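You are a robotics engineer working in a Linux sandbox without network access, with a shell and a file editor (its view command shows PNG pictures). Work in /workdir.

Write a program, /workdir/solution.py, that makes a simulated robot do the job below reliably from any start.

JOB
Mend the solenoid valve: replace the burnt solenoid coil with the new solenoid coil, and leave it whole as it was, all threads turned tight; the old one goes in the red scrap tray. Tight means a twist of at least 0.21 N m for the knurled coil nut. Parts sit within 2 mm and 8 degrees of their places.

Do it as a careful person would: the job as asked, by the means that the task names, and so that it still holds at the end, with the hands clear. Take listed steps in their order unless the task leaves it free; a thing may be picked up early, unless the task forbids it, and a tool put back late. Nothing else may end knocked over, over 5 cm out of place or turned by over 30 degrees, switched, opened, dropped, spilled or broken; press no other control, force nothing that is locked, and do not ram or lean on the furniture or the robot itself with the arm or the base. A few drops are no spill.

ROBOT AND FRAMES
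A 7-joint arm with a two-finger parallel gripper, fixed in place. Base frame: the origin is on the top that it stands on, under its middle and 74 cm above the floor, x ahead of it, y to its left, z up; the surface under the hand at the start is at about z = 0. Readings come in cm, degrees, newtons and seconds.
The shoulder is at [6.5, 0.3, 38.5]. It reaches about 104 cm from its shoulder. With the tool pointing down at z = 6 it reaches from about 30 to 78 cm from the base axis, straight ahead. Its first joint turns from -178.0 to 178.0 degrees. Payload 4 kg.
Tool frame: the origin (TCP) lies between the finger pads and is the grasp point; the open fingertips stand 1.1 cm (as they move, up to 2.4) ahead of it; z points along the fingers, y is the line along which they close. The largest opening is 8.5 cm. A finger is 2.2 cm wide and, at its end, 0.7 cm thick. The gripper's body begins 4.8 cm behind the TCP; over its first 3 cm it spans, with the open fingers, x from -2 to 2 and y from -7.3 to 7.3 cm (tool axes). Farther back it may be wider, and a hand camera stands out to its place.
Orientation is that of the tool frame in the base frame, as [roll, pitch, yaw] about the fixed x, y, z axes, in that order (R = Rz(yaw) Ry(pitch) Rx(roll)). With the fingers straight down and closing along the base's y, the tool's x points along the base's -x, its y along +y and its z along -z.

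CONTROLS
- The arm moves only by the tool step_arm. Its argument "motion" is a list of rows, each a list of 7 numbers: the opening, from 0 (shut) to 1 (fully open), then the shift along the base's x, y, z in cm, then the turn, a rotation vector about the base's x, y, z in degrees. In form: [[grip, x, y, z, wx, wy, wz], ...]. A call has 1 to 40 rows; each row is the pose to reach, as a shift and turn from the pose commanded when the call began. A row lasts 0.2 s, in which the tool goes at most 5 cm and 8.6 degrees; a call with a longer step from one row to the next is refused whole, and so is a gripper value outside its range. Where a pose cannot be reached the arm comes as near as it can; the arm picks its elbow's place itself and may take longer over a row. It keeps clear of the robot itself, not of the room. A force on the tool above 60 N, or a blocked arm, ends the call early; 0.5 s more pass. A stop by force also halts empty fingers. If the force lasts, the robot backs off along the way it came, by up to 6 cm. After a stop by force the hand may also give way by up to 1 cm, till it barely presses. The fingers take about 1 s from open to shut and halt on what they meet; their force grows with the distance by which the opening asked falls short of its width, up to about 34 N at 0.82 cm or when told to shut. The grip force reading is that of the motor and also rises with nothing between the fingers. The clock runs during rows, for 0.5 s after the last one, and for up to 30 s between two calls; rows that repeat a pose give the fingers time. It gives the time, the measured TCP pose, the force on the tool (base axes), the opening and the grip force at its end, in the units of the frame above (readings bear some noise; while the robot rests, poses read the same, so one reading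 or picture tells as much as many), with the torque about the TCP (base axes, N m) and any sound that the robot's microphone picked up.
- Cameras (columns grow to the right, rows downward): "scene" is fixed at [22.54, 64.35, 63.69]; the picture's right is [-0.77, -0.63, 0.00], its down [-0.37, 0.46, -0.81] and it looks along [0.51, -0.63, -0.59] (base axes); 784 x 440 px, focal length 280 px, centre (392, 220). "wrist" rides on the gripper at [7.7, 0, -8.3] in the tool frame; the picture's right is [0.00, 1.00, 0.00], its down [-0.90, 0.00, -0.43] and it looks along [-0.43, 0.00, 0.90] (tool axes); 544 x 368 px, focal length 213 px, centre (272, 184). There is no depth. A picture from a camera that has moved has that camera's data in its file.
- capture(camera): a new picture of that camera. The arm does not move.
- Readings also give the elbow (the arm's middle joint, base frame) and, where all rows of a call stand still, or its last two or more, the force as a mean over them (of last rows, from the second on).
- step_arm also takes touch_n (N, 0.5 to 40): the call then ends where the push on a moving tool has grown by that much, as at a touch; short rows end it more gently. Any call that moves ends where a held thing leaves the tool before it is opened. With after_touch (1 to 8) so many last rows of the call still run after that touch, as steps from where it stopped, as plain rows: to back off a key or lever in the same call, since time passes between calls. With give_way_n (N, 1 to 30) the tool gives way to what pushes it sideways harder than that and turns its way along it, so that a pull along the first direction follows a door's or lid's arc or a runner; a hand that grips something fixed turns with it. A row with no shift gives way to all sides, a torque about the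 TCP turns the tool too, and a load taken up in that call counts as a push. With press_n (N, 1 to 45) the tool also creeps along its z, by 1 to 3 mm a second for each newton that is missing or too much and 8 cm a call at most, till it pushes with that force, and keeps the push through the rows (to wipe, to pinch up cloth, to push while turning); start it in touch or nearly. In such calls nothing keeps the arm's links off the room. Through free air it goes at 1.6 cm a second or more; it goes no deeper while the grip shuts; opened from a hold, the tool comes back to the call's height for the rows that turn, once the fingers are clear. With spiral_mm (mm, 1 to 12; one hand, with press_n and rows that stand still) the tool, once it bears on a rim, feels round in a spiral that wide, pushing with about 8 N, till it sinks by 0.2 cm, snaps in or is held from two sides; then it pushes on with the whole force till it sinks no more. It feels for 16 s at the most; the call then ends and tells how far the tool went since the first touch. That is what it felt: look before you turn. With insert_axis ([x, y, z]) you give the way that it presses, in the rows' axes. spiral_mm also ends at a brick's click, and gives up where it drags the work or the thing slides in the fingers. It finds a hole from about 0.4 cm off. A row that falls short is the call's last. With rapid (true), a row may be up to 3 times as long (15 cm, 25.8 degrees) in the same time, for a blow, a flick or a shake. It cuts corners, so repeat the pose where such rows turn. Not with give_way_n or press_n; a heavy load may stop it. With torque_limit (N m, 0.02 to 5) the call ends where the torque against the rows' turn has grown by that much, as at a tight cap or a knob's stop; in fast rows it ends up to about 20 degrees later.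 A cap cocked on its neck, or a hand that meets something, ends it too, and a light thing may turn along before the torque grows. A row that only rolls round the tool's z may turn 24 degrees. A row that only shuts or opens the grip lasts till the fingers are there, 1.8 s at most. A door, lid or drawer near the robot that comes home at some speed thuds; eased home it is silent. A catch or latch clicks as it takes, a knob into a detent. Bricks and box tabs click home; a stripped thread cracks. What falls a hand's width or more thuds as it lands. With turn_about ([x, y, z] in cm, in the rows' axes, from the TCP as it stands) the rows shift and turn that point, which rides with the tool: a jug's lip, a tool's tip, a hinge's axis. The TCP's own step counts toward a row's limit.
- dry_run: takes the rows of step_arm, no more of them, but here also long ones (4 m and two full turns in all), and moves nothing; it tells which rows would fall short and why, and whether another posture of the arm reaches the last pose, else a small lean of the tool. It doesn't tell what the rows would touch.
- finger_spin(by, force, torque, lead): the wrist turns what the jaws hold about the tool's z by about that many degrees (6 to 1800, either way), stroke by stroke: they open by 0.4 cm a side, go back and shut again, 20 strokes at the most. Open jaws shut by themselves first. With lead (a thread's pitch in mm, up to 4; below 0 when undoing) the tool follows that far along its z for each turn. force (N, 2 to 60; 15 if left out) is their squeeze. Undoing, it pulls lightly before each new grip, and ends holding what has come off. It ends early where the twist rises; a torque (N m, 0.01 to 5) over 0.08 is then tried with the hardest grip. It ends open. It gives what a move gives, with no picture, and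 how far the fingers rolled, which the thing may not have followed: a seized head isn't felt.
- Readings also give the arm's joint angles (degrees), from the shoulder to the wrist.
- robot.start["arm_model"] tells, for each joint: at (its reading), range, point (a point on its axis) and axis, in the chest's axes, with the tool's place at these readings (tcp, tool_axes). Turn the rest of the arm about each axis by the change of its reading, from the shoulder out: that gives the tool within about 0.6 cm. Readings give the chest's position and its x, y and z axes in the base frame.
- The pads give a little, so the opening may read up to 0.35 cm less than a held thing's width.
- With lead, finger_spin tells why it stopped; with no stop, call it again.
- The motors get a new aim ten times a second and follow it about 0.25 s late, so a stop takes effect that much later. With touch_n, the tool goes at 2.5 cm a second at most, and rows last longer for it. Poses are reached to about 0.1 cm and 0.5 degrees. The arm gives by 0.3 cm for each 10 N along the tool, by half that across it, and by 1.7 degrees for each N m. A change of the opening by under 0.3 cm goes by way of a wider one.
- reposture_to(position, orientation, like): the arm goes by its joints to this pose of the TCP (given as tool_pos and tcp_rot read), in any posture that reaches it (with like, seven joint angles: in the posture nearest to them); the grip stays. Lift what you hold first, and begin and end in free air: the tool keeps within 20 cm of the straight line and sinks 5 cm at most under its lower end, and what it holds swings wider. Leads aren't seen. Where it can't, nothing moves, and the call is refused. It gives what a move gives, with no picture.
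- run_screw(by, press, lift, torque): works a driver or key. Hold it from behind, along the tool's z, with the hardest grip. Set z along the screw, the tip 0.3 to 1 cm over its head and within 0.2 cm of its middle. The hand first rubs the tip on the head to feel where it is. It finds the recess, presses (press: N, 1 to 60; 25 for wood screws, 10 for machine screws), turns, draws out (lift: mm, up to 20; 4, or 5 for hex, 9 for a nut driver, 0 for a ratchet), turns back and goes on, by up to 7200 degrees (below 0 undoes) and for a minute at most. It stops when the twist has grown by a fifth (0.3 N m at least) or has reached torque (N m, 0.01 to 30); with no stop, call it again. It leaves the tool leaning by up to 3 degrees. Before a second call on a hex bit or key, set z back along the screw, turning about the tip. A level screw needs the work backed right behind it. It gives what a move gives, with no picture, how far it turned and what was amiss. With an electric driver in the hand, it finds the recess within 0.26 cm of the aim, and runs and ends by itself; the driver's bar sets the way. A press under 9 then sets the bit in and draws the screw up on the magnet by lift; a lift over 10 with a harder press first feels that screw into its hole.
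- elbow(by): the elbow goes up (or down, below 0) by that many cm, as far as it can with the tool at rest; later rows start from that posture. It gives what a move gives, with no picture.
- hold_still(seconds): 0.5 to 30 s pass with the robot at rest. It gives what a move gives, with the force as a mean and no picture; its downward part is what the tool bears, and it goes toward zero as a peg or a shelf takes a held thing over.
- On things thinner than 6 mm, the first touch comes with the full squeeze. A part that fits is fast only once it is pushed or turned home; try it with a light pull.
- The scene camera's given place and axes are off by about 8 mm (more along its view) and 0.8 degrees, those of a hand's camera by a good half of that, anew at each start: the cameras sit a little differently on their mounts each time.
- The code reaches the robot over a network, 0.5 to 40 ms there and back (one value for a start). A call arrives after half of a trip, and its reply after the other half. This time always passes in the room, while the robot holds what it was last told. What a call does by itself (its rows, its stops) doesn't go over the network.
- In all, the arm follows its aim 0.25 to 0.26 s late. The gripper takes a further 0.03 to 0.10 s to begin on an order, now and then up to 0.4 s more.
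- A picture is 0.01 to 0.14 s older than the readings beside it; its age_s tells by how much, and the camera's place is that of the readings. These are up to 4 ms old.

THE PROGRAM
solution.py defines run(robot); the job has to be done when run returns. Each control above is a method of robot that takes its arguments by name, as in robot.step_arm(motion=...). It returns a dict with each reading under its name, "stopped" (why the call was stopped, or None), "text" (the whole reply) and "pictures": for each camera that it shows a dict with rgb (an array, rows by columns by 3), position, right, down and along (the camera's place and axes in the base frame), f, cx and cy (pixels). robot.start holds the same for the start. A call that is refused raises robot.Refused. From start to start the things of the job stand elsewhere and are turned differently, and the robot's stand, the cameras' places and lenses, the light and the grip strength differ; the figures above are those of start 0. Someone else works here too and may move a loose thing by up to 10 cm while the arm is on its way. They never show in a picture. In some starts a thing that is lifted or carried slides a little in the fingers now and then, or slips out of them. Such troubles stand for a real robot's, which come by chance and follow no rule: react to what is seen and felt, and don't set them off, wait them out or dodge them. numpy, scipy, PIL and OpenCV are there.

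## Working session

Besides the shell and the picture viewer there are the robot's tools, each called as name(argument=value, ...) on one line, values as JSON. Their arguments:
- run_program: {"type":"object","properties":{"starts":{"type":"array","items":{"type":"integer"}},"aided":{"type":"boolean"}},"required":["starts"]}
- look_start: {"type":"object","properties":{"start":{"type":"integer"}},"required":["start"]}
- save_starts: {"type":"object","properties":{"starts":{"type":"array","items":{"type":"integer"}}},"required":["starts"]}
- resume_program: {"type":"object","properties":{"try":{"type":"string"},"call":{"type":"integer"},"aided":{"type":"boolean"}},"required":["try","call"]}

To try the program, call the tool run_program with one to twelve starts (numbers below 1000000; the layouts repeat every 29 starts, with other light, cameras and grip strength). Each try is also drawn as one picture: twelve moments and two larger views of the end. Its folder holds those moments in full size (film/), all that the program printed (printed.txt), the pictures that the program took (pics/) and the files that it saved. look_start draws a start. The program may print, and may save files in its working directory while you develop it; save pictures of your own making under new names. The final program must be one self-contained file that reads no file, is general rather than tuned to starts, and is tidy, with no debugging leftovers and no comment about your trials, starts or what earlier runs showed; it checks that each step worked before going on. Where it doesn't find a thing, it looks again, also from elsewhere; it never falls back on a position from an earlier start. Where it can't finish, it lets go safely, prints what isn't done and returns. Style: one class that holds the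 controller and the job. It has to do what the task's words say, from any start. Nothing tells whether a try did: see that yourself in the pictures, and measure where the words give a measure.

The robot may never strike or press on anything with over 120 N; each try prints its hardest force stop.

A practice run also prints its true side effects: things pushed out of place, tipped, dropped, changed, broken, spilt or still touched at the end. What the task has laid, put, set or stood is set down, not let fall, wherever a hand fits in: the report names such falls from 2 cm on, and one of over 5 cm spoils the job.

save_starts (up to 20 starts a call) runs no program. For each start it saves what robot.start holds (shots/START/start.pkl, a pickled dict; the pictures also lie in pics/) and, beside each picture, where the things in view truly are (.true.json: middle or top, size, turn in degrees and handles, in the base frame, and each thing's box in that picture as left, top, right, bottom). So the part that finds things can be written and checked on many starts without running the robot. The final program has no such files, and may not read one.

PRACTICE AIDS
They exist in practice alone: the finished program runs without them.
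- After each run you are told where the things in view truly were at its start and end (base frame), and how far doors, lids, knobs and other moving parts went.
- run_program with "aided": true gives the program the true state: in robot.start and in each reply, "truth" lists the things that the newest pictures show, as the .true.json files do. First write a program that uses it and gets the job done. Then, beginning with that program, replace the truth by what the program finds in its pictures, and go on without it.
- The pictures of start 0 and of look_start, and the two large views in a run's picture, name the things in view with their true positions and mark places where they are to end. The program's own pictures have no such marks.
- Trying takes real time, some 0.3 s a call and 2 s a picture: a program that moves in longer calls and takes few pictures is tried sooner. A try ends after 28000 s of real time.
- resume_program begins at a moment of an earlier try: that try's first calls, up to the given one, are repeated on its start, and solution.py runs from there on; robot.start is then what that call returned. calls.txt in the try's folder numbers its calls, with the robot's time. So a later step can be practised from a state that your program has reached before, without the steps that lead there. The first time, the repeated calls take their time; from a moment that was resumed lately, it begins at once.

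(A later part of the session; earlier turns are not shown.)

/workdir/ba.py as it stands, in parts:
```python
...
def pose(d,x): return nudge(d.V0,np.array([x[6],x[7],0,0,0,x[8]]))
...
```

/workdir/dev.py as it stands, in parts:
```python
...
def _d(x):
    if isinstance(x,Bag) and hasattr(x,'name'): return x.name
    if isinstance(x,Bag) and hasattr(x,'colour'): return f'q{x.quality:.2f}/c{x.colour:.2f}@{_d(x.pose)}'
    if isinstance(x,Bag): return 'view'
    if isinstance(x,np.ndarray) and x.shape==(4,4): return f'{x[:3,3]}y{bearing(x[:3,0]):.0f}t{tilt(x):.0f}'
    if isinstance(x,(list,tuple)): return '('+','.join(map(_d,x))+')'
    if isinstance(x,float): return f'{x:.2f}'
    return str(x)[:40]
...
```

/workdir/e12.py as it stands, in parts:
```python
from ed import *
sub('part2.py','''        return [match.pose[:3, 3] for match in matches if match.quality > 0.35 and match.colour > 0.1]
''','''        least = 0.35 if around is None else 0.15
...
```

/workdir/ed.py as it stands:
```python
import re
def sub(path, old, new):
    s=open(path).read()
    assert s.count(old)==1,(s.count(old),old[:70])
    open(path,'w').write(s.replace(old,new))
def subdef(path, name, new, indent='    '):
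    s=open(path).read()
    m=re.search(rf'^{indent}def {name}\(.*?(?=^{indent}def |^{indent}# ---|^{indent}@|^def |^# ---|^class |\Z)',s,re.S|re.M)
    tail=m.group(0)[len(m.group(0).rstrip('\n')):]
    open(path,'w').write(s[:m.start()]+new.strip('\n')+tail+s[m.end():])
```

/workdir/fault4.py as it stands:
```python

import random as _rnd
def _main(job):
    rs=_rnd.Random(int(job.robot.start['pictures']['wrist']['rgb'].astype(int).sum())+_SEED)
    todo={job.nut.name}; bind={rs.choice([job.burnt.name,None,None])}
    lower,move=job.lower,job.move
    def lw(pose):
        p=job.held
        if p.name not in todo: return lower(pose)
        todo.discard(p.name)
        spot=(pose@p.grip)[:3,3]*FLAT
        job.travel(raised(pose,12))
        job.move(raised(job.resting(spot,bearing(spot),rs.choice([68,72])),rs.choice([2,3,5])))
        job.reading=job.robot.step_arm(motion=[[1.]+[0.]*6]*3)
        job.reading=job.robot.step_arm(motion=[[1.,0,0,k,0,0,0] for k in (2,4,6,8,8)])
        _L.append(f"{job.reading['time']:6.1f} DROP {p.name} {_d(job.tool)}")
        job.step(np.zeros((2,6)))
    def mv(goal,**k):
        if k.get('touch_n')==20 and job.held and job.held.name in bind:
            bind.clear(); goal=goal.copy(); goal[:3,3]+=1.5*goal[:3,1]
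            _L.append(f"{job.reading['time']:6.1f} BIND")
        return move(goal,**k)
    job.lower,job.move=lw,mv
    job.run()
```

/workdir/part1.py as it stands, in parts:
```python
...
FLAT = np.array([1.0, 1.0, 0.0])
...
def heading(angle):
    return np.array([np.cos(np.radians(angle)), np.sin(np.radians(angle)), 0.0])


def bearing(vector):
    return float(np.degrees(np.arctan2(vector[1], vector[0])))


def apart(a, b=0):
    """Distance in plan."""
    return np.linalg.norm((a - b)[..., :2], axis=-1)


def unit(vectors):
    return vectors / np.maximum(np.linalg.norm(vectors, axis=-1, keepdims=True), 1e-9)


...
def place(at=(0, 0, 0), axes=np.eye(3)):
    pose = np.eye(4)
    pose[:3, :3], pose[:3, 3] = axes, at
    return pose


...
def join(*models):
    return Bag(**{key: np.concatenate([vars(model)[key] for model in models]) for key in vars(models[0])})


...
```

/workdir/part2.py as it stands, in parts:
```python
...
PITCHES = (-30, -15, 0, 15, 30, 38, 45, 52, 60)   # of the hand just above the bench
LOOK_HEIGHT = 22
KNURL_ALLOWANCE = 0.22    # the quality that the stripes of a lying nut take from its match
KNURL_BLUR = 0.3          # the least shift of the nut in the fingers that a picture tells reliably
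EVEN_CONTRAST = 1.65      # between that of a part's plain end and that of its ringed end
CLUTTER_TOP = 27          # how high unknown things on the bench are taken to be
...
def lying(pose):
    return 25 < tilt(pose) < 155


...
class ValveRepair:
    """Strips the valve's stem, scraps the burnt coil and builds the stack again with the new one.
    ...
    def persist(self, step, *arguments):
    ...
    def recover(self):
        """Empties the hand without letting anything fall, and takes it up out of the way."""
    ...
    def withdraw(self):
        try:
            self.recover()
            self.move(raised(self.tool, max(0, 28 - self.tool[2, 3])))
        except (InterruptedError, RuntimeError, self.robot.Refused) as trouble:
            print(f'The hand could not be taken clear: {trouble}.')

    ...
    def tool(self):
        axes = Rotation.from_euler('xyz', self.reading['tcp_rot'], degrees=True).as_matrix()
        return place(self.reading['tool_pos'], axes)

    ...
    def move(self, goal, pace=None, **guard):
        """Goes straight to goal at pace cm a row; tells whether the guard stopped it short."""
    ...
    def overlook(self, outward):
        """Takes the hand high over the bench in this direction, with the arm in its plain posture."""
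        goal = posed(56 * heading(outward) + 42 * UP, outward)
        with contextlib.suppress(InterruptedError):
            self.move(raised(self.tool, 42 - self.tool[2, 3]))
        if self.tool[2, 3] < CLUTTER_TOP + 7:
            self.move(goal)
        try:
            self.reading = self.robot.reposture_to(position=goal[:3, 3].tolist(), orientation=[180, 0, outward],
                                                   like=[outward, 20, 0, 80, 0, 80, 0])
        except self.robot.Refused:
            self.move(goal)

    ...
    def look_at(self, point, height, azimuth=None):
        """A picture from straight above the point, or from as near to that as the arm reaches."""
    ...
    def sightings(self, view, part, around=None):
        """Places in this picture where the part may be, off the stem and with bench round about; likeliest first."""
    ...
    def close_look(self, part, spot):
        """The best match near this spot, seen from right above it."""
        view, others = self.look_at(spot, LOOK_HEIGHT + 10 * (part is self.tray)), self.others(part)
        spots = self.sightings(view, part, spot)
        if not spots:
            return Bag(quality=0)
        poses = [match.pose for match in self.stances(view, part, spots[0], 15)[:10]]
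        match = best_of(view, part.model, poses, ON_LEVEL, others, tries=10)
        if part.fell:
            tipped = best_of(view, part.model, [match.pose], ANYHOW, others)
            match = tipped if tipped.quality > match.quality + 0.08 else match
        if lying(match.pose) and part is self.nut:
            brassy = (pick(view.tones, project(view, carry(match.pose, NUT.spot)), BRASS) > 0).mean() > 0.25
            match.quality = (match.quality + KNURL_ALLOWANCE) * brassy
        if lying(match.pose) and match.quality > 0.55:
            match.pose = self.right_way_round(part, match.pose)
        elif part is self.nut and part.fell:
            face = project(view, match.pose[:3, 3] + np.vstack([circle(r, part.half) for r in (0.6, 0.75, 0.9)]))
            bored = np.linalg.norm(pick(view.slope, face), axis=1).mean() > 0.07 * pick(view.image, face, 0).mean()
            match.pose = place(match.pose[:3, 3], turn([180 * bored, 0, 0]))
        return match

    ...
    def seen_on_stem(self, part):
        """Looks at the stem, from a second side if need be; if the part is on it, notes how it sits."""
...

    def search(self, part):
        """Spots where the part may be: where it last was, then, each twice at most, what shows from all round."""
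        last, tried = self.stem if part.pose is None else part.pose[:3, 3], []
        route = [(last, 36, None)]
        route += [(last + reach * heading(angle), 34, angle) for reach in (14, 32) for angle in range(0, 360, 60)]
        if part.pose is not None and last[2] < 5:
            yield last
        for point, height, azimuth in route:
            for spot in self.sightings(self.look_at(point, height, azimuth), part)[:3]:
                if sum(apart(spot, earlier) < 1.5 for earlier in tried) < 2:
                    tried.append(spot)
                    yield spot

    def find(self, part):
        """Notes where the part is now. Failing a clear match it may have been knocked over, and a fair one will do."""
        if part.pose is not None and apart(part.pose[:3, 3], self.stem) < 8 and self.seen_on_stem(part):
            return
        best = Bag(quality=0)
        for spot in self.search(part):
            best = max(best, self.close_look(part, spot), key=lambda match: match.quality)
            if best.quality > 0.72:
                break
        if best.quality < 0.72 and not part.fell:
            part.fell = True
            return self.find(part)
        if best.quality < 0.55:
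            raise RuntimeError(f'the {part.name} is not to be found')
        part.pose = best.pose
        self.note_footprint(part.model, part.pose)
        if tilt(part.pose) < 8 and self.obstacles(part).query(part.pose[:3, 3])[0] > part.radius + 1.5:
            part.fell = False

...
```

View /workdir/runs/045_start133/film.png

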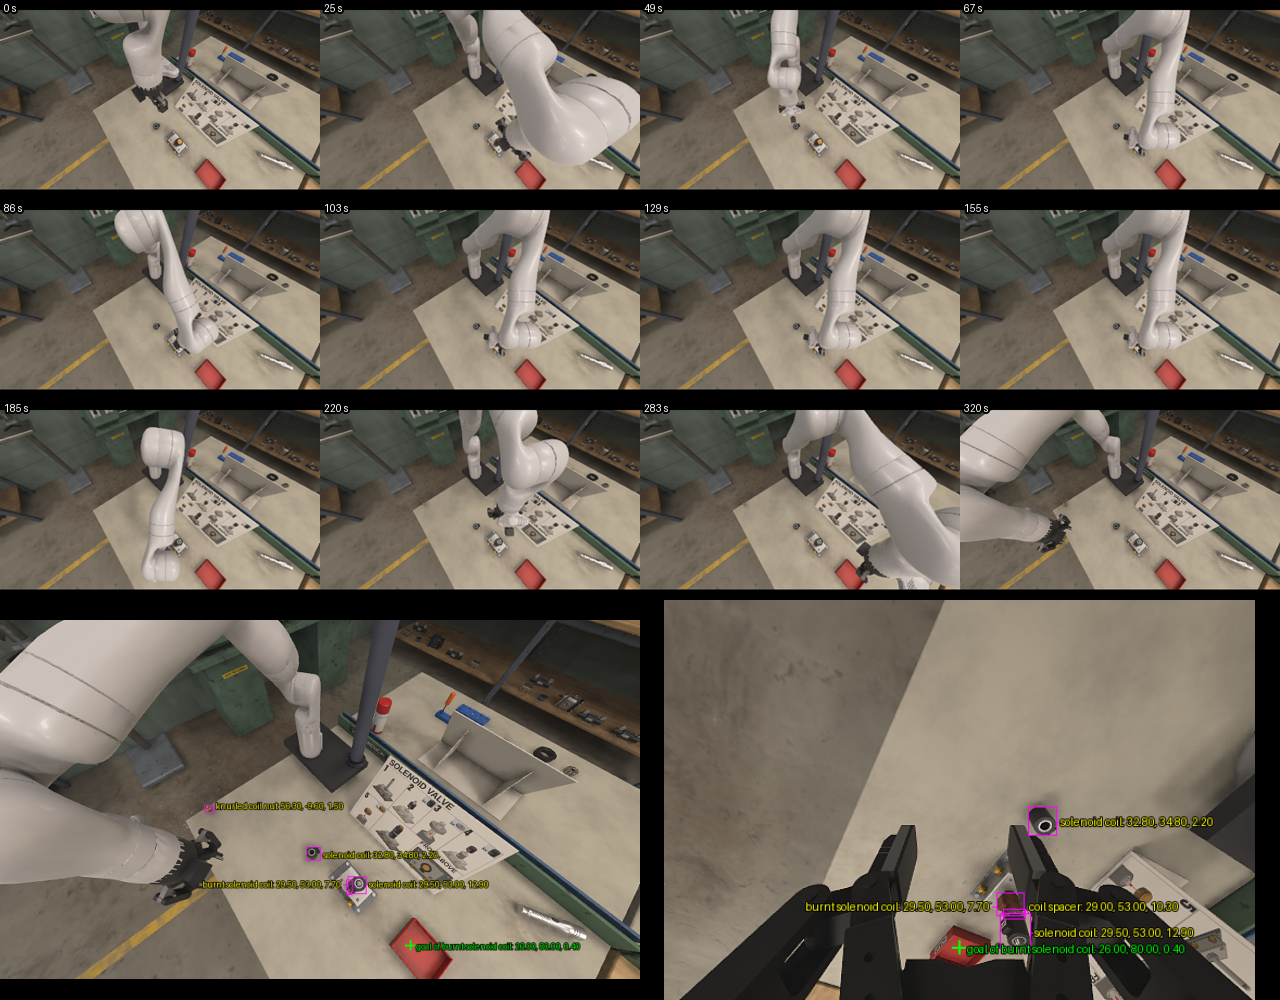

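```bash
cd /workdir && cp part1.py part1_v7.py && cp part2.py part2_v7.py && cat > e13.py <<'EOF'
from ed import *
sub('part2.py', """        if self.tool[2, 3] < CLUTTER_TOP + 7:
            self.move(goal)
        try:
""", """        if self.tool[2, 3] < CLUTTER_TOP + 7:
            self.move(goal)
        if self.tool[2, 3] < CLUTTER_TOP + 7:
            self.move(place(4 * unit(self.tool[:3, 3] * FLAT)) @ self.tool, touch_n=8)
            raise InterruptedError('the arm is too folded to rise')
        try:
""")
s=open('part2.py').read()
a=s.index('    def search(self, part):'); b=s.index('        part.pose = best.pose\n        self.note_footprint')
s=s[:a]+'''    def leads(self, part, far):
        """Spots where the part may be, each twice at most: at and round its last place, or far along the bench."""
        last, tried = self.stem if part.pose is None else part.pose[:3, 3], []
        if far:
            angles = np.clip(bearing(self.stem) + np.array([-40, -80, 0, 40, 80]), -150, 150)
            route = [(60 * heading(angle), 34, angle) for angle in angles]
        else:
            route = [(last, 36, None)]
            route += [(last + reach * heading(angle), 34, angle) for reach in (14, 32) for angle in range(0, 360, 60)]
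            if part.pose is not None and last[2] < 5:
                yield last
        for point, height, azimuth in route:
            for spot in self.sightings(self.look_at(point, height, azimuth), part)[:3]:
                if sum(apart(spot, earlier) < 1.5 for earlier in tried) < 2:
                    tried.append(spot)
                    yield spot

    def search(self, part, far=False):
        """The best match at the leads; a clear one ends the search."""
        best = Bag(quality=0)
        for spot in self.leads(part, far):
            best = max(best, self.close_look(part, spot), key=lambda match: match.quality)
            if best.quality > CLEAR_MATCH:
                break
        return best

    def find(self, part):
        """Notes where the part is now. Failing a clear match it may have been knocked over, and a fair one will do."""
        if part.pose is not None and apart(part.pose[:3, 3], self.stem) < 8 and self.seen_on_stem(part):
            return
        best = self.search(part)
        if best.quality < CLEAR_MATCH and not part.fell:
            part.fell = True
            return self.find(part)
        if best.quality < FAIR_MATCH:
            best = self.search(part, far=True)
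        if best.quality < FAIR_MATCH:
            raise RuntimeError(f'the {part.name} is not to be found')
'''+s[b:]
s=s.replace("LOOK_HEIGHT = 22\n","LOOK_HEIGHT = 22\nCLEAR_MATCH, FAIR_MATCH = 0.72, 0.55\n")
s=s.replace("if lying(match.pose) and match.quality > 0.55:","if lying(match.pose) and match.quality > FAIR_MATCH:")
open('part2.py','w').write(s)
EOF
python3 e13.py && awk 'length>120' part1.py part2.py; cat part1.py part2.py > solution.py && cat >> solution.py <<'EOF'

def run(robot):
    job = ValveRepair(robot)
    job.opening = 0.6
    for k in range(6):
        try:
            job.overlook(31.87); print('ok', job.reading['tool_pos'], job.reading['joint angles']); break
        except InterruptedError as e:
            print('EXC', e, job.reading['tool_pos'], job.reading['joint angles']); job.recover()
EOF
```

```text
(no output)
```

resume_program(try="045_start126", call=99, aided=true)

```text
start 126: the program ran to its end; ended at 231 s after 10 calls; force stops 0; side effects: none; picture: runs/047_start126/film.png
truly, at the start (base frame, cm): solenoid coil middle [61.3, 37.5, 2.2], turned -143.0 degrees; coil spacer middle [55.2, 18.4, 10.3], turned -135.0 degrees; solenoid coil middle [54.8, 18.7, 12.8], turned -135.0 degrees; knurled coil nut middle [55.2, 18.4, 15.8], turned -135.0 degrees; burnt solenoid coil middle [54.8, 18.7, 7.7], turned -135.0 degrees; red scrap tray top [38.2, -2.8, 0.4], turned -135.0 degrees; scrap tray middle [38.2, -2.8, 1.5], turned -135.0 degrees
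truly, at the end (base frame, cm): solenoid coil middle [61.3, 37.5, 2.2], turned -143.0 degrees; coil spacer middle [55.2, 18.4, 10.3], turned -135.0 degrees; solenoid coil middle [54.8, 18.7, 12.9], turned -135.0 degrees; knurled coil nut middle [42.3, 26.0, 0.9], turned 91.0 degrees; burnt solenoid coil middle [54.8, 18.7, 7.7], turned -135.0 degrees; red scrap tray top [38.2, -2.8, 0.4], turned -135.0 degrees
EXC the arm is too folded to rise [47.35, 29.4, 11.57] [54.9, 82.0, 15.2, 139.5, -15.2, -106.9, -25.8]
EXC the arm is too folded to rise [50.83, 31.65, 19.61] [-4.7, 91.3, -61.7, 138.4, 0.3, -98.9, 68.6]
ok [47.56, 29.59, 42.01] [40.2, 27.8, 8.5, 67.3, -3.8, 85.1, -0.2]
```

```bash
cd /workdir && cp final_v6.py solution.py
```

```text
(no output)
```

```bash
cd /workdir && sed -e "s/goal\[:3,3\]+=1.5\*goal\[:3,1\]/goal=nudge(goal,np.r_[3*goal[:3,1],25*goal[:3,0]])/" -e "s/rs.choice(\[job.burnt.name,None,None\])/rs.choice([job.burnt.name,job.upper.name,job.burnt.name])/" fault4.py > fault5.py && grep -n -e nudge -e 'bind=' fault5.py && (cat part1.py part2.py dev.py; echo '_SEED=1'; cat fault5.py) > solution.py && python3 -c "import ast;ast.parse(open('solution.py').read())"
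```

```text
5:    todo={job.nut.name}; bind={rs.choice([job.burnt.name,job.upper.name,job.burnt.name])}
20:            bind.clear(); goal=goal.copy(); goal=nudge(goal,np.r_[3*goal[:3,1],25*goal[:3,0]])
```

run_program(starts=[133,130,126,135,136,137,138,139], aided=true)

```text
start 133: the program ran to its end; ended at 880 s after 442 calls; force stops 0; side effects: none; picture: runs/048_start133/film.png
truly, at the start (base frame, cm): solenoid coil middle [32.8, 34.8, 2.2], turned -104.0 degrees; coil spacer middle [29.0, 53.0, 10.3], turned 90.0 degrees; solenoid coil middle [29.5, 53.0, 12.8], turned 90.0 degrees; knurled coil nut middle [29.0, 53.0, 15.8], turned 90.0 degrees; burnt solenoid coil middle [29.5, 53.0, 7.7], turned 90.0 degrees; red scrap tray top [26.0, 80.0, 0.4], turned 90.0 degrees
truly, at the end (base frame, cm): solenoid coil middle [29.5, 53.0, 7.7], turned 90.0 degrees; solenoid coil middle [29.5, 53.0, 12.8], turned 90.0 degrees; knurled coil nut middle [29.0, 53.0, 15.8], turned -162.0 degrees; burnt solenoid coil middle [26.3, 80.1, 2.6], turned 165.0 degrees; red scrap tray top [26.0, 80.0, 0.4], turned 90.0 degrees; leaflet middle [0.0, 52.0, 13.3], turned 92.0 degrees; scrap tray middle [26.0, 80.0, 1.5], turned 90.0 degrees
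real 567 troubles ['coil nut slipped out of', 'spacer slipped out of t', 'burnt coil catches on t', 'coil nut slipped out of']

start 130: the program ran to its end; ended at 839 s after 434 calls; force stops 0; side effects: none; picture: runs/048_start130/film.png
truly, at the start (base frame, cm): solenoid coil middle [34.7, 40.4, 2.2], turned -69.0 degrees; coil spacer middle [19.0, 53.0, 10.3], turned 90.0 degrees; solenoid coil middle [19.5, 53.0, 12.8], turned 90.0 degrees; knurled coil nut middle [19.0, 53.0, 15.8], turned 90.0 degrees; burnt solenoid coil middle [19.5, 53.0, 7.7], turned 90.0 degrees; red scrap tray top [16.0, 80.0, 0.4], turned 90.0 degrees
truly, at the end (base frame, cm): solenoid coil middle [19.5, 53.0, 7.7], turned 90.0 degrees; solenoid coil middle [19.5, 53.0, 12.8], turned 90.0 degrees; knurled coil nut middle [19.0, 53.0, 15.8], turned -126.0 degrees; burnt solenoid coil middle [16.0, 79.9, 2.6], turned 168.0 degrees; red scrap tray top [16.0, 80.0, 0.4], turned 90.0 degrees; leaflet middle [-8.7, 45.7, 13.3], turned 84.0 degrees; scrap tray middle [16.0, 80.0, 1.5], turned 90.0 degrees
real 529 troubles ['coil nut slipped out of', 'burnt coil slipped out ', 'sound coil is no longer']

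start 126: the program ran to its end; ended at 866 s after 450 calls; force stops 0; side effects: none; picture: runs/048_start126/film.png
truly, at the start (base frame, cm): solenoid coil middle [61.3, 37.5, 2.2], turned -143.0 degrees; coil spacer middle [55.2, 18.4, 10.3], turned -135.0 degrees; solenoid coil middle [54.8, 18.7, 12.8], turned -135.0 degrees; knurled coil nut middle [55.2, 18.4, 15.8], turned -135.0 degrees; burnt solenoid coil middle [54.8, 18.7, 7.7], turned -135.0 degrees; red scrap tray top [38.2, -2.8, 0.4], turned -135.0 degrees; scrap tray middle [38.2, -2.8, 1.5], turned -135.0 degrees
truly, at the end (base frame, cm): solenoid coil middle [54.8, 18.7, 7.7], turned -135.0 degrees; coil spacer middle [55.1, 18.4, 10.2], turned -130.0 degrees; solenoid coil middle [54.8, 18.8, 12.8], turned -138.0 degrees; knurled coil nut middle [55.2, 18.4, 15.8], turned -139.0 degrees; burnt solenoid coil middle [38.7, -2.7, 2.6], turned 91.0 degrees; red scrap tray top [38.2, -2.8, 0.4], turned -135.0 degrees; leaflet middle [84.9, 6.3, 13.3], turned -139.0 degrees; scrap tray middle [38.2, -2.8, 1.5], turned -135.0 degrees
real 546 troubles ['coil nut slipped out of', 'burnt coil slipped out ', 'sound coil slipped out ']

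start 135: the program ran to its end; ended at 723 s after 366 calls; force stops 0; side effects: none; picture: runs/048_start135/film.png
truly, at the start (base frame, cm): solenoid coil middle [30.7, 32.1, 2.2], turned -112.0 degrees; coil spacer middle [29.0, 53.0, 10.3], turned 90.0 degrees; solenoid coil middle [29.5, 53.0, 12.8], turned 90.0 degrees; knurled coil nut middle [29.0, 53.0, 15.8], turned 90.0 degrees; burnt solenoid coil middle [29.5, 53.0, 7.7], turned 90.0 degrees; red scrap tray top [26.0, 80.0, 0.4], turned 90.0 degrees
truly, at the end (base frame, cm): solenoid coil middle [29.5, 53.0, 7.7], turned 90.0 degrees; solenoid coil middle [29.5, 53.0, 12.8], turned 90.0 degrees; knurled coil nut middle [29.0, 53.0, 15.8], turned -27.0 degrees; burnt solenoid coil middle [25.6, 79.5, 2.6], turned 161.0 degrees; red scrap tray top [26.0, 80.0, 0.4], turned 90.0 degrees; scrap tray middle [26.0, 80.0, 1.5], turned 90.0 degrees; leaflet middle [-5.0, 50.7, 13.3], turned 72.0 degrees
real 456 troubles ['coil nut slipped out of', 'sound coil catches on t']

start 136: the program ran to its end; ended at 1026 s after 519 calls; force stops 0; side effects: none; picture: runs/048_start136/film.png
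truly, at the start (base frame, cm): solenoid coil middle [21.9, 81.9, 2.2], turned 173.0 degrees; coil spacer middle [26.0, 52.0, 10.3], turned -90.0 degrees; solenoid coil middle [25.5, 52.0, 12.8], turned -90.0 degrees; knurled coil nut middle [26.0, 52.0, 15.8], turned -90.0 degrees; burnt solenoid coil middle [25.5, 52.0, 7.7], turned -90.0 degrees; red scrap tray top [29.0, 25.0, 0.4], turned -90.0 degrees
truly, at the end (base frame, cm): solenoid coil middle [25.5, 52.0, 7.7], turned -90.0 degrees; solenoid coil middle [25.5, 52.1, 12.8], turned -90.0 degrees; knurled coil nut middle [26.0, 52.0, 15.8], turned -32.0 degrees; burnt solenoid coil middle [29.3, 25.4, 2.6], turned 134.0 degrees; red scrap tray top [29.0, 25.0, 0.4], turned -90.0 degrees; leaflet middle [56.2, 62.7, 13.3], turned -99.0 degrees; scrap tray middle [29.0, 25.0, 1.5], turned -90.0 degrees
real 652 troubles ['coil nut slipped out of', 'burnt coil slipped out ']

start 137: the program ran to its end; ended at 859 s after 455 calls; force stops 0; side effects: none; picture: runs/048_start137/film.png
truly, at the start (base frame, cm): solenoid coil middle [41.0, 36.8, 2.2], turned -20.0 degrees; coil spacer middle [34.0, 48.0, 10.3], turned 90.0 degrees; solenoid coil middle [34.5, 48.0, 12.8], turned 90.0 degrees; knurled coil nut middle [34.0, 48.0, 15.8], turned 90.0 degrees; burnt solenoid coil middle [34.5, 48.0, 7.7], turned 90.0 degrees
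truly, at the end (base frame, cm): solenoid coil middle [34.5, 48.0, 7.7], turned 88.0 degrees; coil spacer middle [34.0, 48.0, 10.2], turned 89.0 degrees; solenoid coil middle [34.5, 48.0, 12.8], turned 91.0 degrees; knurled coil nut middle [34.0, 48.0, 15.8], turned 53.0 degrees; burnt solenoid coil middle [31.0, 75.1, 2.6], turned 163.0 degrees; red scrap tray top [31.0, 75.0, 0.4], turned 90.0 degrees; leaflet middle [1.3, 48.6, 13.3], turned 95.0 degrees; scrap tray middle [31.0, 75.0, 1.5], turned 90.0 degrees
real 552 troubles ['coil nut slipped out of', 'burnt coil catches on t', 'burnt coil slipped out ', 'new coil slipped out of', 'coil nut slipped out of', 'coil nut slipped out of', 'coil nut slipped out of']

start 138: the program ran to its end; ended at 665 s after 345 calls; force stops 0; side effects: none; picture: runs/048_start138/film.png
truly, at the start (base frame, cm): solenoid coil middle [47.8, 21.9, 2.2], turned -32.0 degrees; coil spacer middle [34.0, 48.0, 10.3], turned 90.0 degrees; solenoid coil middle [34.5, 48.0, 12.8], turned 90.0 degrees; knurled coil nut middle [34.0, 48.0, 15.8], turned 90.0 degrees; burnt solenoid coil middle [34.5, 48.0, 7.7], turned 90.0 degrees; red scrap tray top [31.0, 75.0, 0.4], turned 90.0 degrees; leaflet middle [0.9, 46.5, 13.3], turned 99.0 degrees
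truly, at the end (base frame, cm): solenoid coil middle [34.5, 48.0, 7.7], turned 90.0 degrees; solenoid coil middle [34.5, 48.0, 12.8], turned 89.0 degrees; knurled coil nut middle [34.0, 48.0, 15.8], turned -70.0 degrees; burnt solenoid coil middle [30.9, 74.9, 2.6], turned 157.0 degrees; red scrap tray top [31.0, 75.0, 0.4], turned 90.0 degrees; leaflet middle [0.9, 46.5, 13.3], turned 99.0 degrees; scrap tray middle [31.0, 75.0, 1.5], turned 90.0 degrees
real 442 troubles ['coil nut slipped out of', 'burnt coil slipped out ']

start 139: the program ran to its end; ended at 752 s after 384 calls; force stops 0; side effects: none; picture: runs/048_start139/film.png
truly, at the start (base frame, cm): solenoid coil middle [43.1, 48.0, 2.2], turned 171.0 degrees; coil spacer middle [29.0, 53.0, 10.3], turned 90.0 degrees; solenoid coil middle [29.5, 53.0, 12.8], turned 90.0 degrees; knurled coil nut middle [29.0, 53.0, 15.8], turned 90.0 degrees; burnt solenoid coil middle [29.5, 53.0, 7.7], turned 90.0 degrees; red scrap tray top [26.0, 80.0, 0.4], turned 90.0 degrees; leaflet middle [3.3, 46.8, 13.3], turned 97.0 degrees
truly, at the end (base frame, cm): solenoid coil middle [29.5, 53.0, 7.7], turned 90.0 degrees; solenoid coil middle [29.5, 53.0, 12.8], turned 90.0 degrees; knurled coil nut middle [29.0, 53.0, 15.8], turned 68.0 degrees; burnt solenoid coil middle [26.0, 80.3, 2.6], turned 162.0 degrees; red scrap tray top [26.0, 80.0, 0.4], turned 90.0 degrees; leaflet middle [3.3, 46.8, 13.3], turned 97.0 degrees; scrap tray middle [26.0, 80.0, 1.5], turned 90.0 degrees
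real 476 troubles ['coil nut slipped out of', 'sound coil catches on t']
```

```bash
cd /workdir && cp final_v6.py solution.py; for r in runs/048_*; do echo $r; grep -A3 BIND $r/log.txt | sed -e 's/  */ /g' | cut -c1-170; done
```

```text
runs/048_start126
 274.7 BIND
 274.7 move() -> !!InterruptedError('the burnt coil slipped out of the fingers') [55.32 18.51 15.34]y135t172 F[-13.8, -9.5, 7.5] T-0.03 g1.78 35.2 q[7, 54, -28, 78, 28, 6
 279.1 recover() -> 
 281.2 move() -> False [55.71 18.93 19.5 ]y135t172 F[0.1, 0.1, 0.5] T-0.03 g5.13 0.0 q[7, 51, -30, 75, 26, 68, 94]
runs/048_start130
 301.2 BIND
 301.2 move() -> !!InterruptedError('the burnt coil slipped out of the fingers') [18.94 52.83 15. ]y-0t173 F[0.1, 11.8, 0.5] T0.01 g1.79 45.0 q[89, 46, 23, 93, -28, 40, -
 305.5 recover() -> 
 307.7 move() -> False [18.95 52.23 19.47]y-1t173 F[0.3, -0.7, 0.3] T0.0 g5.15 0.1 q[91, 41, 25, 93, -26, 45, -55]
runs/048_start133
 312.4 BIND
 312.4 move() -> True [28.97 52.79 12.98]y-0t175 F[0.3, 3.0, -3.4] T0.02 g4.23 43.6 q[67, 50, 4, 84, -7, 42, -60]
 314.3 move() -> False [29.06 53.03 11.69]y-1t179 F[-0.3, 2.7, 2.9] T0.02 g4.23 43.6 q[69, 54, 6, 78, -6, 48, -63]
 317.5 recover() -> 
runs/048_start135
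 228.1 BIND
 228.1 move() -> True [28.88 52.92 14.63]y2t177 F[1.0, 0.7, 1.1] T0.02 g4.24 37.8 q[76, 50, 18, 80, -20, 50, -50]
 229.3 move() -> False [28.95 53.01 14.6 ]y1t179 F[-1.1, 0.2, 1.0] T0.01 g4.24 38.0 q[76, 52, 19, 78, -20, 53, -51]
 231.8 recover() -> 
runs/048_start136
 426.8 BIND
 426.8 move() -> !!InterruptedError('the burnt coil slipped out of the fingers') [26.09 52.21 15.19]y180t173 F[-2.3, -18.6, 7.4] T0.02 g1.76 42.1 q[53, 59, -38, 71, 36, 6
 431.0 recover() -> 
 433.4 move() -> False [25.99 52.78 19.48]y180t173 F[-0.5, 0.3, -0.3] T0.0 g5.13 0.0 q[53, 56, -39, 67, 34, 74, 88]
runs/048_start137
 299.6 BIND
 299.6 move() -> True [33.91 47.86 12.36]y-0t177 F[0.1, 0.9, -2.7] T-0.02 g4.21 31.7 q[67, 50, 14, 87, -18, 43, -46]
 301.2 move() -> False [33.92 48.01 11.62]y-0t179 F[0.4, -2.4, 3.7] T-0.03 g4.21 32.0 q[68, 52, 15, 84, -17, 45, -47]
 304.9 recover() -> 
runs/048_start138
 280.1 BIND
 280.1 move() -> !!InterruptedError('the burnt coil slipped out of the fingers') [33.96 47.77 15.49]y-0t172 F[-0.7, 10.1, 3.1] T-0.03 g1.79 44.0 q[61, 44, 6, 91, -13, 38,
 284.5 recover() -> 
 286.2 move() -> False [34.07 47.17 19.31]y-0t172 F[-1.1, 0.6, -1.0] T-0.02 g5.13 0.1 q[60, 40, 6, 90, -12, 43, -48]
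runs/048_start139
 236.3 BIND
 236.3 move() -> True [28.99 52.93 14.56]y-2t177 F[0.4, 4.0, -3.1] T-0.05 g4.22 33.5 q[71, 50, 8, 80, -10, 48, -61]
 237.6 move() -> False [29.01 52.98 14.52]y-2t179 F[0.1, 0.0, -0.7] T0.0 g4.22 33.5 q[71, 51, 9, 78, -9, 51, -62]
 239.9 recover() -> 
```

```bash
cd /workdir && for r in runs/048_*; do echo $r $(grep -c ' 0\. *\],34,' $r/log.txt); grep -m1 -A3 DROP $r/log.txt | sed -e 's/  */ /g' | cut -c1-110 | sed -n '1p;4p'; done
```

```text
runs/048_start126 0
runs/048_start130 0
 201.0 DROP coil nut [31.94 50.56 15.28]y58t108
 206.4 find(coil nut) -> [30.97 48.6 0.85]y0t180
runs/048_start133 0
 197.4 DROP coil nut [40.83 50.59 15.25]y51t108
 202.9 find(coil nut) -> [37.75 51.13 0.85]y0t180
runs/048_start135 0
 196.1 DROP coil nut [43.85 38.94 12.18]y41t112
 201.8 find(coil nut) -> [40.78 39.01 0.85]y0t180
runs/048_start136 0
 198.5 DROP coil nut [11.43 50.22 15.46]y76t112
 204.1 find(coil nut) -> [55.67 27.32 1.5 ]y87t90
runs/048_start137 0
 202.5 DROP coil nut [46.32 44.6 12.13]y44t108
 208.3 find(coil nut) -> [47.05 43.79 0.85]y0t180
runs/048_start138 0
runs/048_start139 0
 196.7 DROP coil nut [29.62 36.3 10.69]y23t139
 202.6 find(coil nut) -> [37.46 34.9 0.85]y0t180
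```

```bash
cd /workdir && cat > fault6.py <<'EOF'

def _main(job):
    for s in ((job.find_valve,),(job.find,job.tray),(job.find,job.new)): job.persist(*s)
    out=[]
    for p in (job.nut,job.spacer,job.upper,job.burnt):
        q=Bag(**vars(p)); q.fell=True
        try:
            m=job.search(q,far=True); out.append(f'{p.name} {_d(m) if m.quality else 0}')
        except InterruptedError as e:
            out.append(f'{p.name} EXC {str(e)[:70]}'); job.recover()
    job.new.fell=True
    out.append('new '+_d(job.search(job.new,far=True)))
    print('; '.join(out)); job.withdraw()
EOF
(cat part1.py part2.py dev.py; cat fault6.py) > solution.py
```

```text
(no output)
```

run_program(starts=[145,147,149,151,154,156,159,161,163,166,169,171], aided=true)

```text
start 145: the program ran to its end; ended at 258 s after 125 calls; force stops 0; side effects: none; picture: runs/049_start145/film.png
truly, at the start (base frame, cm): solenoid coil middle [53.4, -3.5, 2.2], turned 136.0 degrees; coil spacer middle [52.3, -15.6, 10.3], turned -45.0 degrees; solenoid coil middle [52.0, -15.9, 12.8], turned -45.0 degrees; knurled coil nut middle [52.3, -15.6, 15.8], turned -45.0 degrees; burnt solenoid coil middle [52.0, -15.9, 7.7], turned -45.0 degrees; red scrap tray top [73.5, -32.5, 0.4], turned -45.0 degrees; leaflet middle [70.3, 6.7, 13.3], turned -53.0 degrees
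truly, at the end (base frame, cm): solenoid coil middle [53.4, -3.5, 2.2], turned 136.0 degrees; coil spacer middle [52.3, -15.6, 10.3], turned -45.0 degrees; solenoid coil middle [52.0, -15.9, 12.8], turned -45.0 degrees; knurled coil nut middle [52.3, -15.6, 15.8], turned -45.0 degrees; burnt solenoid coil middle [52.0, -15.9, 7.7], turned -45.0 degrees; red scrap tray top [73.5, -32.5, 0.4], turned -45.0 degrees; leaflet middle [70.3, 6.7, 13.3], turned -53.0 degrees
coil nut q0.48/c0.72@[65.04 27.37  0.85]y-0t0; spacer q0.58/c0.92@[ 55.92 -16.76   4.78]y-5t0; sound coil q1.11/c0.94@[53.05 -3.81  2.14]y45t0; burnt coil 0; new q1.12/c0.95@[53.04 -3.8   2.14]y46t0
real 341 troubles []

start 147: the program ran to its end; ended at 290 s after 143 calls; force stops 1, the hardest at 60 N; side effects: wv leaflet was pushed out of place; picture: runs/049_start147/film.png
truly, at the start (base frame, cm): solenoid coil middle [32.2, 49.7, 2.2], turned 20.0 degrees; solenoid coil middle [19.5, 53.0, 12.8], turned 90.0 degrees; knurled coil nut middle [19.0, 53.0, 15.8], turned 90.0 degrees; burnt solenoid coil middle [19.5, 53.0, 7.7], turned 90.0 degrees
truly, at the end (base frame, cm): solenoid coil middle [32.2, 49.7, 2.2], turned 20.0 degrees; coil spacer middle [19.0, 53.0, 10.3], turned 90.0 degrees; solenoid coil middle [19.5, 53.0, 12.8], turned 90.0 degrees; knurled coil nut middle [19.0, 53.0, 15.8], turned 90.0 degrees; burnt solenoid coil middle [19.5, 53.0, 7.7], turned 90.0 degrees; red scrap tray top [16.0, 80.0, 0.4], turned 90.0 degrees; scrap tray middle [16.0, 80.0, 1.5], turned 90.0 degrees
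coil nut q0.48/c0.09@[-24.07  63.93   1.5 ]y178t90; spacer q0.56/c0.84@[20.8  56.52  4.78]y2t0; sound coil EXC stopped in row 3: the force on the tool passed its limit at 60 N (the ; burnt coil 0; new q1.11/c0.89@[32.1  50.15  2.14]y-72t0
real 319 troubles ['ped in row 3: the force']

start 149: the program ran to its end; ended at 297 s after 192 calls; force stops 0; side effects: none; picture: runs/049_start149/film.png
truly, at the start (base frame, cm): solenoid coil middle [43.3, -1.5, 2.2], turned 29.0 degrees; coil spacer middle [52.3, -15.6, 10.3], turned -45.0 degrees; solenoid coil middle [52.0, -15.9, 12.8], turned -45.0 degrees; knurled coil nut middle [52.3, -15.6, 15.8], turned -45.0 degrees; burnt solenoid coil middle [52.0, -15.9, 7.7], turned -45.0 degrees; red scrap tray top [73.5, -32.5, 0.4], turned -45.0 degrees; leaflet middle [68.5, 4.3, 13.3], turned -52.0 degrees
truly, at the end (base frame, cm): solenoid coil middle [43.3, -1.5, 2.2], turned 29.0 degrees; solenoid coil middle [52.0, -15.9, 12.8], turned -45.0 degrees; knurled coil nut middle [52.3, -15.6, 15.8], turned -45.0 degrees; burnt solenoid coil middle [52.0, -15.9, 7.7], turned -45.0 degrees; red scrap tray top [73.5, -32.5, 0.4], turned -45.0 degrees; leaflet middle [68.5, 4.3, 13.3], turned -52.0 degrees
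coil nut q0.56/c0.29@[ 56.99 -17.54   5.82]y-44t90; spacer q0.51/c0.94@[ 48.05 -13.64   4.78]y0t0; sound coil 0; burnt coil 0; new q1.14/c0.97@[43.09 -1.05  2.14]y-61t0
real 354 troubles []

start 151: the program ran to its end; ended at 267 s after 124 calls; force stops 0; side effects: none; picture: runs/049_start151/film.png
truly, at the start (base frame, cm): solenoid coil middle [42.3, -2.6, 2.2], turned -14.0 degrees; coil spacer middle [52.3, -15.6, 10.3], turned -45.0 degrees; solenoid coil middle [52.0, -15.9, 12.8], turned -45.0 degrees; knurled coil nut middle [52.3, -15.6, 15.8], turned -45.0 degrees; burnt solenoid coil middle [52.0, -15.9, 7.7], turned -45.0 degrees; red scrap tray top [73.5, -32.5, 0.4], turned -45.0 degrees; leaflet middle [62.0, 4.9, 13.3], turned -56.0 degrees
truly, at the end (base frame, cm): solenoid coil middle [42.3, -2.6, 2.2], turned -14.0 degrees; coil spacer middle [52.3, -15.6, 10.3], turned -45.0 degrees; solenoid coil middle [52.0, -15.9, 12.8], turned -45.0 degrees; knurled coil nut middle [52.3, -15.6, 15.8], turned -45.0 degrees; burnt solenoid coil middle [52.0, -15.9, 7.7], turned -45.0 degrees; red scrap tray top [73.5, -32.5, 0.4], turned -45.0 degrees; leaflet middle [62.0, 4.9, 13.3], turned -56.0 degrees
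coil nut q0.79/c0.95@[79.51 -7.87  1.5 ]y-57t90; spacer q0.52/c0.85@[ 53.41 -19.26   4.78]y5t0; sound coil 0; burnt coil 0; new q1.11/c0.93@[42.34 -2.16  2.14]y-105t0
real 315 troubles []

start 154: the program ran to its end; ended at 273 s after 138 calls; force stops 0; side effects: none; picture: runs/049_start154/film.png
truly, at the start (base frame, cm): solenoid coil middle [16.9, 70.4, 2.2], turned 99.0 degrees; coil spacer middle [26.0, 52.0, 10.3], turned -90.0 degrees; solenoid coil middle [25.5, 52.0, 12.8], turned -90.0 degrees; knurled coil nut middle [26.0, 52.0, 15.8], turned -90.0 degrees; burnt solenoid coil middle [25.5, 52.0, 7.7], turned -90.0 degrees; red scrap tray top [29.0, 25.0, 0.4], turned -90.0 degrees
truly, at the end (base frame, cm): solenoid coil middle [16.9, 70.4, 2.2], turned 99.0 degrees; coil spacer middle [26.0, 52.0, 10.3], turned -90.0 degrees; solenoid coil middle [25.5, 52.0, 12.8], turned -90.0 degrees; knurled coil nut middle [26.0, 52.0, 15.8], turned -90.0 degrees; burnt solenoid coil middle [25.5, 52.0, 7.7], turned -90.0 degrees; red scrap tray top [29.0, 25.0, 0.4], turned -90.0 degrees
coil nut q0.66/c0.14@[28.86 55.83  5.82]y-0t90; spacer q0.54/c0.91@[24.28 55.37  4.78]y-3t0; sound coil 0; burnt coil 0; new q1.13/c0.99@[16.38 70.32  2.14]y8t0
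real 325 troubles []

start 156: the program ran to its end; ended at 220 s after 106 calls; force stops 0; side effects: none; picture: runs/049_start156/film.png
truly, at the start (base frame, cm): solenoid coil middle [44.4, 23.7, 2.2], turned 145.0 degrees; coil spacer middle [36.8, 31.1, 10.3], turned 45.0 degrees; solenoid coil middle [37.1, 30.8, 12.8], turned 45.0 degrees; knurled coil nut middle [36.8, 31.1, 15.8], turned 45.0 degrees; burnt solenoid coil middle [37.1, 30.8, 7.7], turned 45.0 degrees; red scrap tray top [53.7, 52.3, 0.4], turned 45.0 degrees; leaflet middle [10.4, 54.0, 13.3], turned 47.0 degrees
truly, at the end (base frame, cm): solenoid coil middle [44.4, 23.7, 2.2], turned 145.0 degrees; solenoid coil middle [37.1, 30.8, 12.8], turned 45.0 degrees; knurled coil nut middle [36.8, 31.1, 15.8], turned 45.0 degrees; burnt solenoid coil middle [37.1, 30.8, 7.7], turned 45.0 degrees; red scrap tray top [53.7, 52.3, 0.4], turned 45.0 degrees; scrap tray middle [53.7, 52.3, 1.5], turned 45.0 degrees
coil nut q0.84/c1.00@[ 42.48 -47.19   1.65]y46t84; spacer q0.55/c0.78@[40.5  32.31  4.78]y1t0; sound coil 0; burnt coil 0; new q1.07/c0.98@[44.16 23.34  2.14]y55t0
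real 298 troubles []

start 159: the program ran to its end; ended at 265 s after 135 calls; force stops 0; side effects: none; picture: runs/049_start159/film.png
truly, at the start (base frame, cm): solenoid coil middle [34.7, 40.4, 2.2], turned -69.0 degrees; coil spacer middle [19.0, 53.0, 10.3], turned 90.0 degrees; solenoid coil middle [19.5, 53.0, 12.8], turned 90.0 degrees; knurled coil nut middle [19.0, 53.0, 15.8], turned 90.0 degrees; burnt solenoid coil middle [19.5, 53.0, 7.7], turned 90.0 degrees; red scrap tray top [16.0, 80.0, 0.4], turned 90.0 degrees; leaflet middle [-8.7, 45.7, 13.3], turned 84.0 degrees
truly, at the end (base frame, cm): solenoid coil middle [34.7, 40.4, 2.2], turned -69.0 degrees; coil spacer middle [19.0, 53.0, 10.3], turned 90.0 degrees; solenoid coil middle [19.5, 53.0, 12.8], turned 90.0 degrees; knurled coil nut middle [19.0, 53.0, 15.8], turned 90.0 degrees; burnt solenoid coil middle [19.5, 53.0, 7.7], turned 90.0 degrees; red scrap tray top [16.0, 80.0, 0.4], turned 90.0 degrees; leaflet middle [-8.7, 45.7, 13.3], turned 84.0 degrees
coil nut 0; spacer q0.57/c0.94@[20.74 49.7   4.78]y-6t0; sound coil 0; burnt coil 0; new q1.14/c0.91@[35.09 40.56  2.14]y-159t0
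real 294 troubles []

start 161: the program ran to its end; ended at 252 s after 116 calls; force stops 0; side effects: none; picture: runs/049_start161/film.png
truly, at the start (base frame, cm): solenoid coil middle [37.6, 31.7, 2.2], turned 90.0 degrees; coil spacer middle [43.0, 21.0, 10.3], turned 0.0 degrees; solenoid coil middle [43.0, 20.5, 12.8], turned 0.0 degrees; knurled coil nut middle [43.0, 21.0, 15.8], turned 0.0 degrees; burnt solenoid coil middle [43.0, 20.5, 7.7], turned 0.0 degrees; red scrap tray top [70.0, 24.0, 0.4], turned 0.0 degrees
truly, at the end (base frame, cm): solenoid coil middle [37.6, 31.7, 2.2], turned 90.0 degrees; coil spacer middle [43.0, 21.0, 10.3], turned 0.0 degrees; solenoid coil middle [43.0, 20.5, 12.8], turned 0.0 degrees; knurled coil nut middle [43.0, 21.0, 15.8], turned 0.0 degrees; burnt solenoid coil middle [43.0, 20.5, 7.7], turned 0.0 degrees; red scrap tray top [70.0, 24.0, 0.4], turned 0.0 degrees; leaflet middle [50.2, 47.8, 13.3], turned -8.0 degrees
coil nut q0.73/c0.76@[30.91 57.93  1.5 ]y173t84; spacer q0.51/c0.89@[46.44 19.33  4.78]y-5t0; sound coil q1.11/c0.93@[37.17 31.64  2.14]y-1t0; burnt coil 0; new q1.09/c0.89@[37.14 31.66  2.14]y-1t0
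real 301 troubles []

start 163: the program ran to its end; ended at 265 s after 134 calls; force stops 0; side effects: wv leaflet was pushed out of place; picture: runs/049_start163/film.png
truly, at the start (base frame, cm): solenoid coil middle [37.1, 26.3, 2.2], turned 142.0 degrees; coil spacer middle [29.0, 43.0, 10.3], turned 90.0 degrees; solenoid coil middle [29.5, 43.0, 12.8], turned 90.0 degrees; knurled coil nut middle [29.0, 43.0, 15.8], turned 90.0 degrees; burnt solenoid coil middle [29.5, 43.0, 7.7], turned 90.0 degrees; red scrap tray top [26.0, 70.0, 0.4], turned 90.0 degrees
truly, at the end (base frame, cm): solenoid coil middle [37.1, 26.3, 2.2], turned 142.0 degrees; coil spacer middle [29.0, 43.0, 10.3], turned 90.0 degrees; solenoid coil middle [29.5, 43.0, 12.8], turned 90.0 degrees; knurled coil nut middle [29.0, 43.0, 15.8], turned 90.0 degrees; burnt solenoid coil middle [29.5, 43.0, 7.7], turned 90.0 degrees; leaflet middle [-2.8, 44.1, 13.3], turned 90.0 degrees
coil nut 0; spacer q0.49/c0.82@[30.8  46.33  4.78]y11t0; sound coil 0; burnt coil 0; new q1.10/c0.93@[36.75 25.82  2.14]y53t0
real 309 troubles []

start 166: the program ran to its end; ended at 266 s after 132 calls; force stops 0; side effects: none; picture: runs/049_start166/film.png
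truly, at the start (base frame, cm): solenoid coil middle [41.0, 36.8, 2.2], turned -20.0 degrees; coil spacer middle [34.0, 48.0, 10.3], turned 90.0 degrees; solenoid coil middle [34.5, 48.0, 12.8], turned 90.0 degrees; knurled coil nut middle [34.0, 48.0, 15.8], turned 90.0 degrees; burnt solenoid coil middle [34.5, 48.0, 7.7], turned 90.0 degrees; red scrap tray top [31.0, 75.0, 0.4], turned 90.0 degrees; leaflet middle [1.3, 48.6, 13.3], turned 95.0 degrees
truly, at the end (base frame, cm): solenoid coil middle [41.0, 36.8, 2.2], turned -20.0 degrees; coil spacer middle [34.0, 48.0, 10.3], turned 90.0 degrees; solenoid coil middle [34.5, 48.0, 12.8], turned 90.0 degrees; knurled coil nut middle [34.0, 48.0, 15.8], turned 90.0 degrees; burnt solenoid coil middle [34.5, 48.0, 7.7], turned 90.0 degrees; red scrap tray top [31.0, 75.0, 0.4], turned 90.0 degrees; leaflet middle [1.3, 48.6, 13.3], turned 95.0 degrees
coil nut q0.86/c0.82@[ 5.99 69.29  1.5 ]y99t90; spacer q0.53/c0.92@[32.3  51.57  4.78]y3t0; sound coil 0; burnt coil 0; new q1.11/c0.92@[41.12 37.33  2.14]y-110t0
real 314 troubles []

start 169: the program ran to its end; ended at 235 s after 115 calls; force stops 0; side effects: none; picture: runs/049_start169/film.png
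truly, at the start (base frame, cm): solenoid coil middle [51.1, -28.1, 2.2], turned 128.0 degrees; coil spacer middle [53.0, -19.0, 10.3], turned 0.0 degrees; solenoid coil middle [53.0, -19.5, 12.8], turned 0.0 degrees; knurled coil nut middle [53.0, -19.0, 15.8], turned 0.0 degrees; burnt solenoid coil middle [53.0, -19.5, 7.7], turned 0.0 degrees; red scrap tray top [80.0, -16.0, 0.4], turned 0.0 degrees; leaflet middle [45.5, 14.2, 13.3], turned 17.0 degrees
truly, at the end (base frame, cm): solenoid coil middle [51.1, -28.1, 2.2], turned 128.0 degrees; solenoid coil middle [53.0, -19.5, 12.8], turned 0.0 degrees; knurled coil nut middle [53.0, -19.0, 15.8], turned 0.0 degrees; burnt solenoid coil middle [53.0, -19.5, 7.7], turned 0.0 degrees; red scrap tray top [80.0, -16.0, 0.4], turned 0.0 degrees; leaflet middle [45.5, 14.2, 13.3], turned 17.0 degrees; scrap tray middle [80.0, -16.0, 1.5], turned 0.0 degrees
coil nut q0.81/c0.81@[66.83 13.95  1.5 ]y16t90; spacer q0.52/c0.83@[ 56.38 -20.69   4.78]y-12t0; sound coil q0.44/c0.27@[46.52 50.26  2.14]y-54t180; burnt coil 0; new q1.09/c0.92@[ 50.59 -28.31   2.14]y39t0
real 282 troubles []

start 171: the program ran to its end; ended at 216 s after 98 calls; force stops 0; side effects: none; picture: runs/049_start171/film.png
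truly, at the start (base frame, cm): solenoid coil middle [58.9, -11.1, 2.2], turned -89.0 degrees; coil spacer middle [53.0, 1.0, 10.3], turned 0.0 degrees; solenoid coil middle [53.0, 0.5, 12.8], turned 0.0 degrees; knurled coil nut middle [53.0, 1.0, 15.8], turned 0.0 degrees; burnt solenoid coil middle [53.0, 0.5, 7.7], turned 0.0 degrees; red scrap tray top [80.0, 4.0, 0.4], turned 0.0 degrees; leaflet middle [40.2, 21.9, 13.3], turned 9.0 degrees
truly, at the end (base frame, cm): solenoid coil middle [58.9, -11.1, 2.2], turned -89.0 degrees; coil spacer middle [53.0, 1.0, 10.3], turned 0.0 degrees; solenoid coil middle [53.0, 0.5, 12.8], turned 0.0 degrees; knurled coil nut middle [53.0, 1.0, 15.8], turned 0.0 degrees; burnt solenoid coil middle [53.0, 0.5, 7.7], turned 0.0 degrees; red scrap tray top [80.0, 4.0, 0.4], turned 0.0 degrees; leaflet middle [40.2, 21.9, 13.3], turned 9.0 degrees; scrap tray middle [80.0, 4.0, 1.5], turned 0.0 degrees
coil nut q0.73/c1.00@[22.42 11.96  1.5 ]y-173t90; spacer q0.55/c0.83@[56.42 -0.77  4.78]y-9t0; sound coil 0; burnt coil 0; new q1.09/c0.91@[ 59.34 -11.15   2.14]y-179t0
real 298 troubles []
```

```bash
cd /workdir && cp final_v6.py solution.py
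```

```text
(no output)
```

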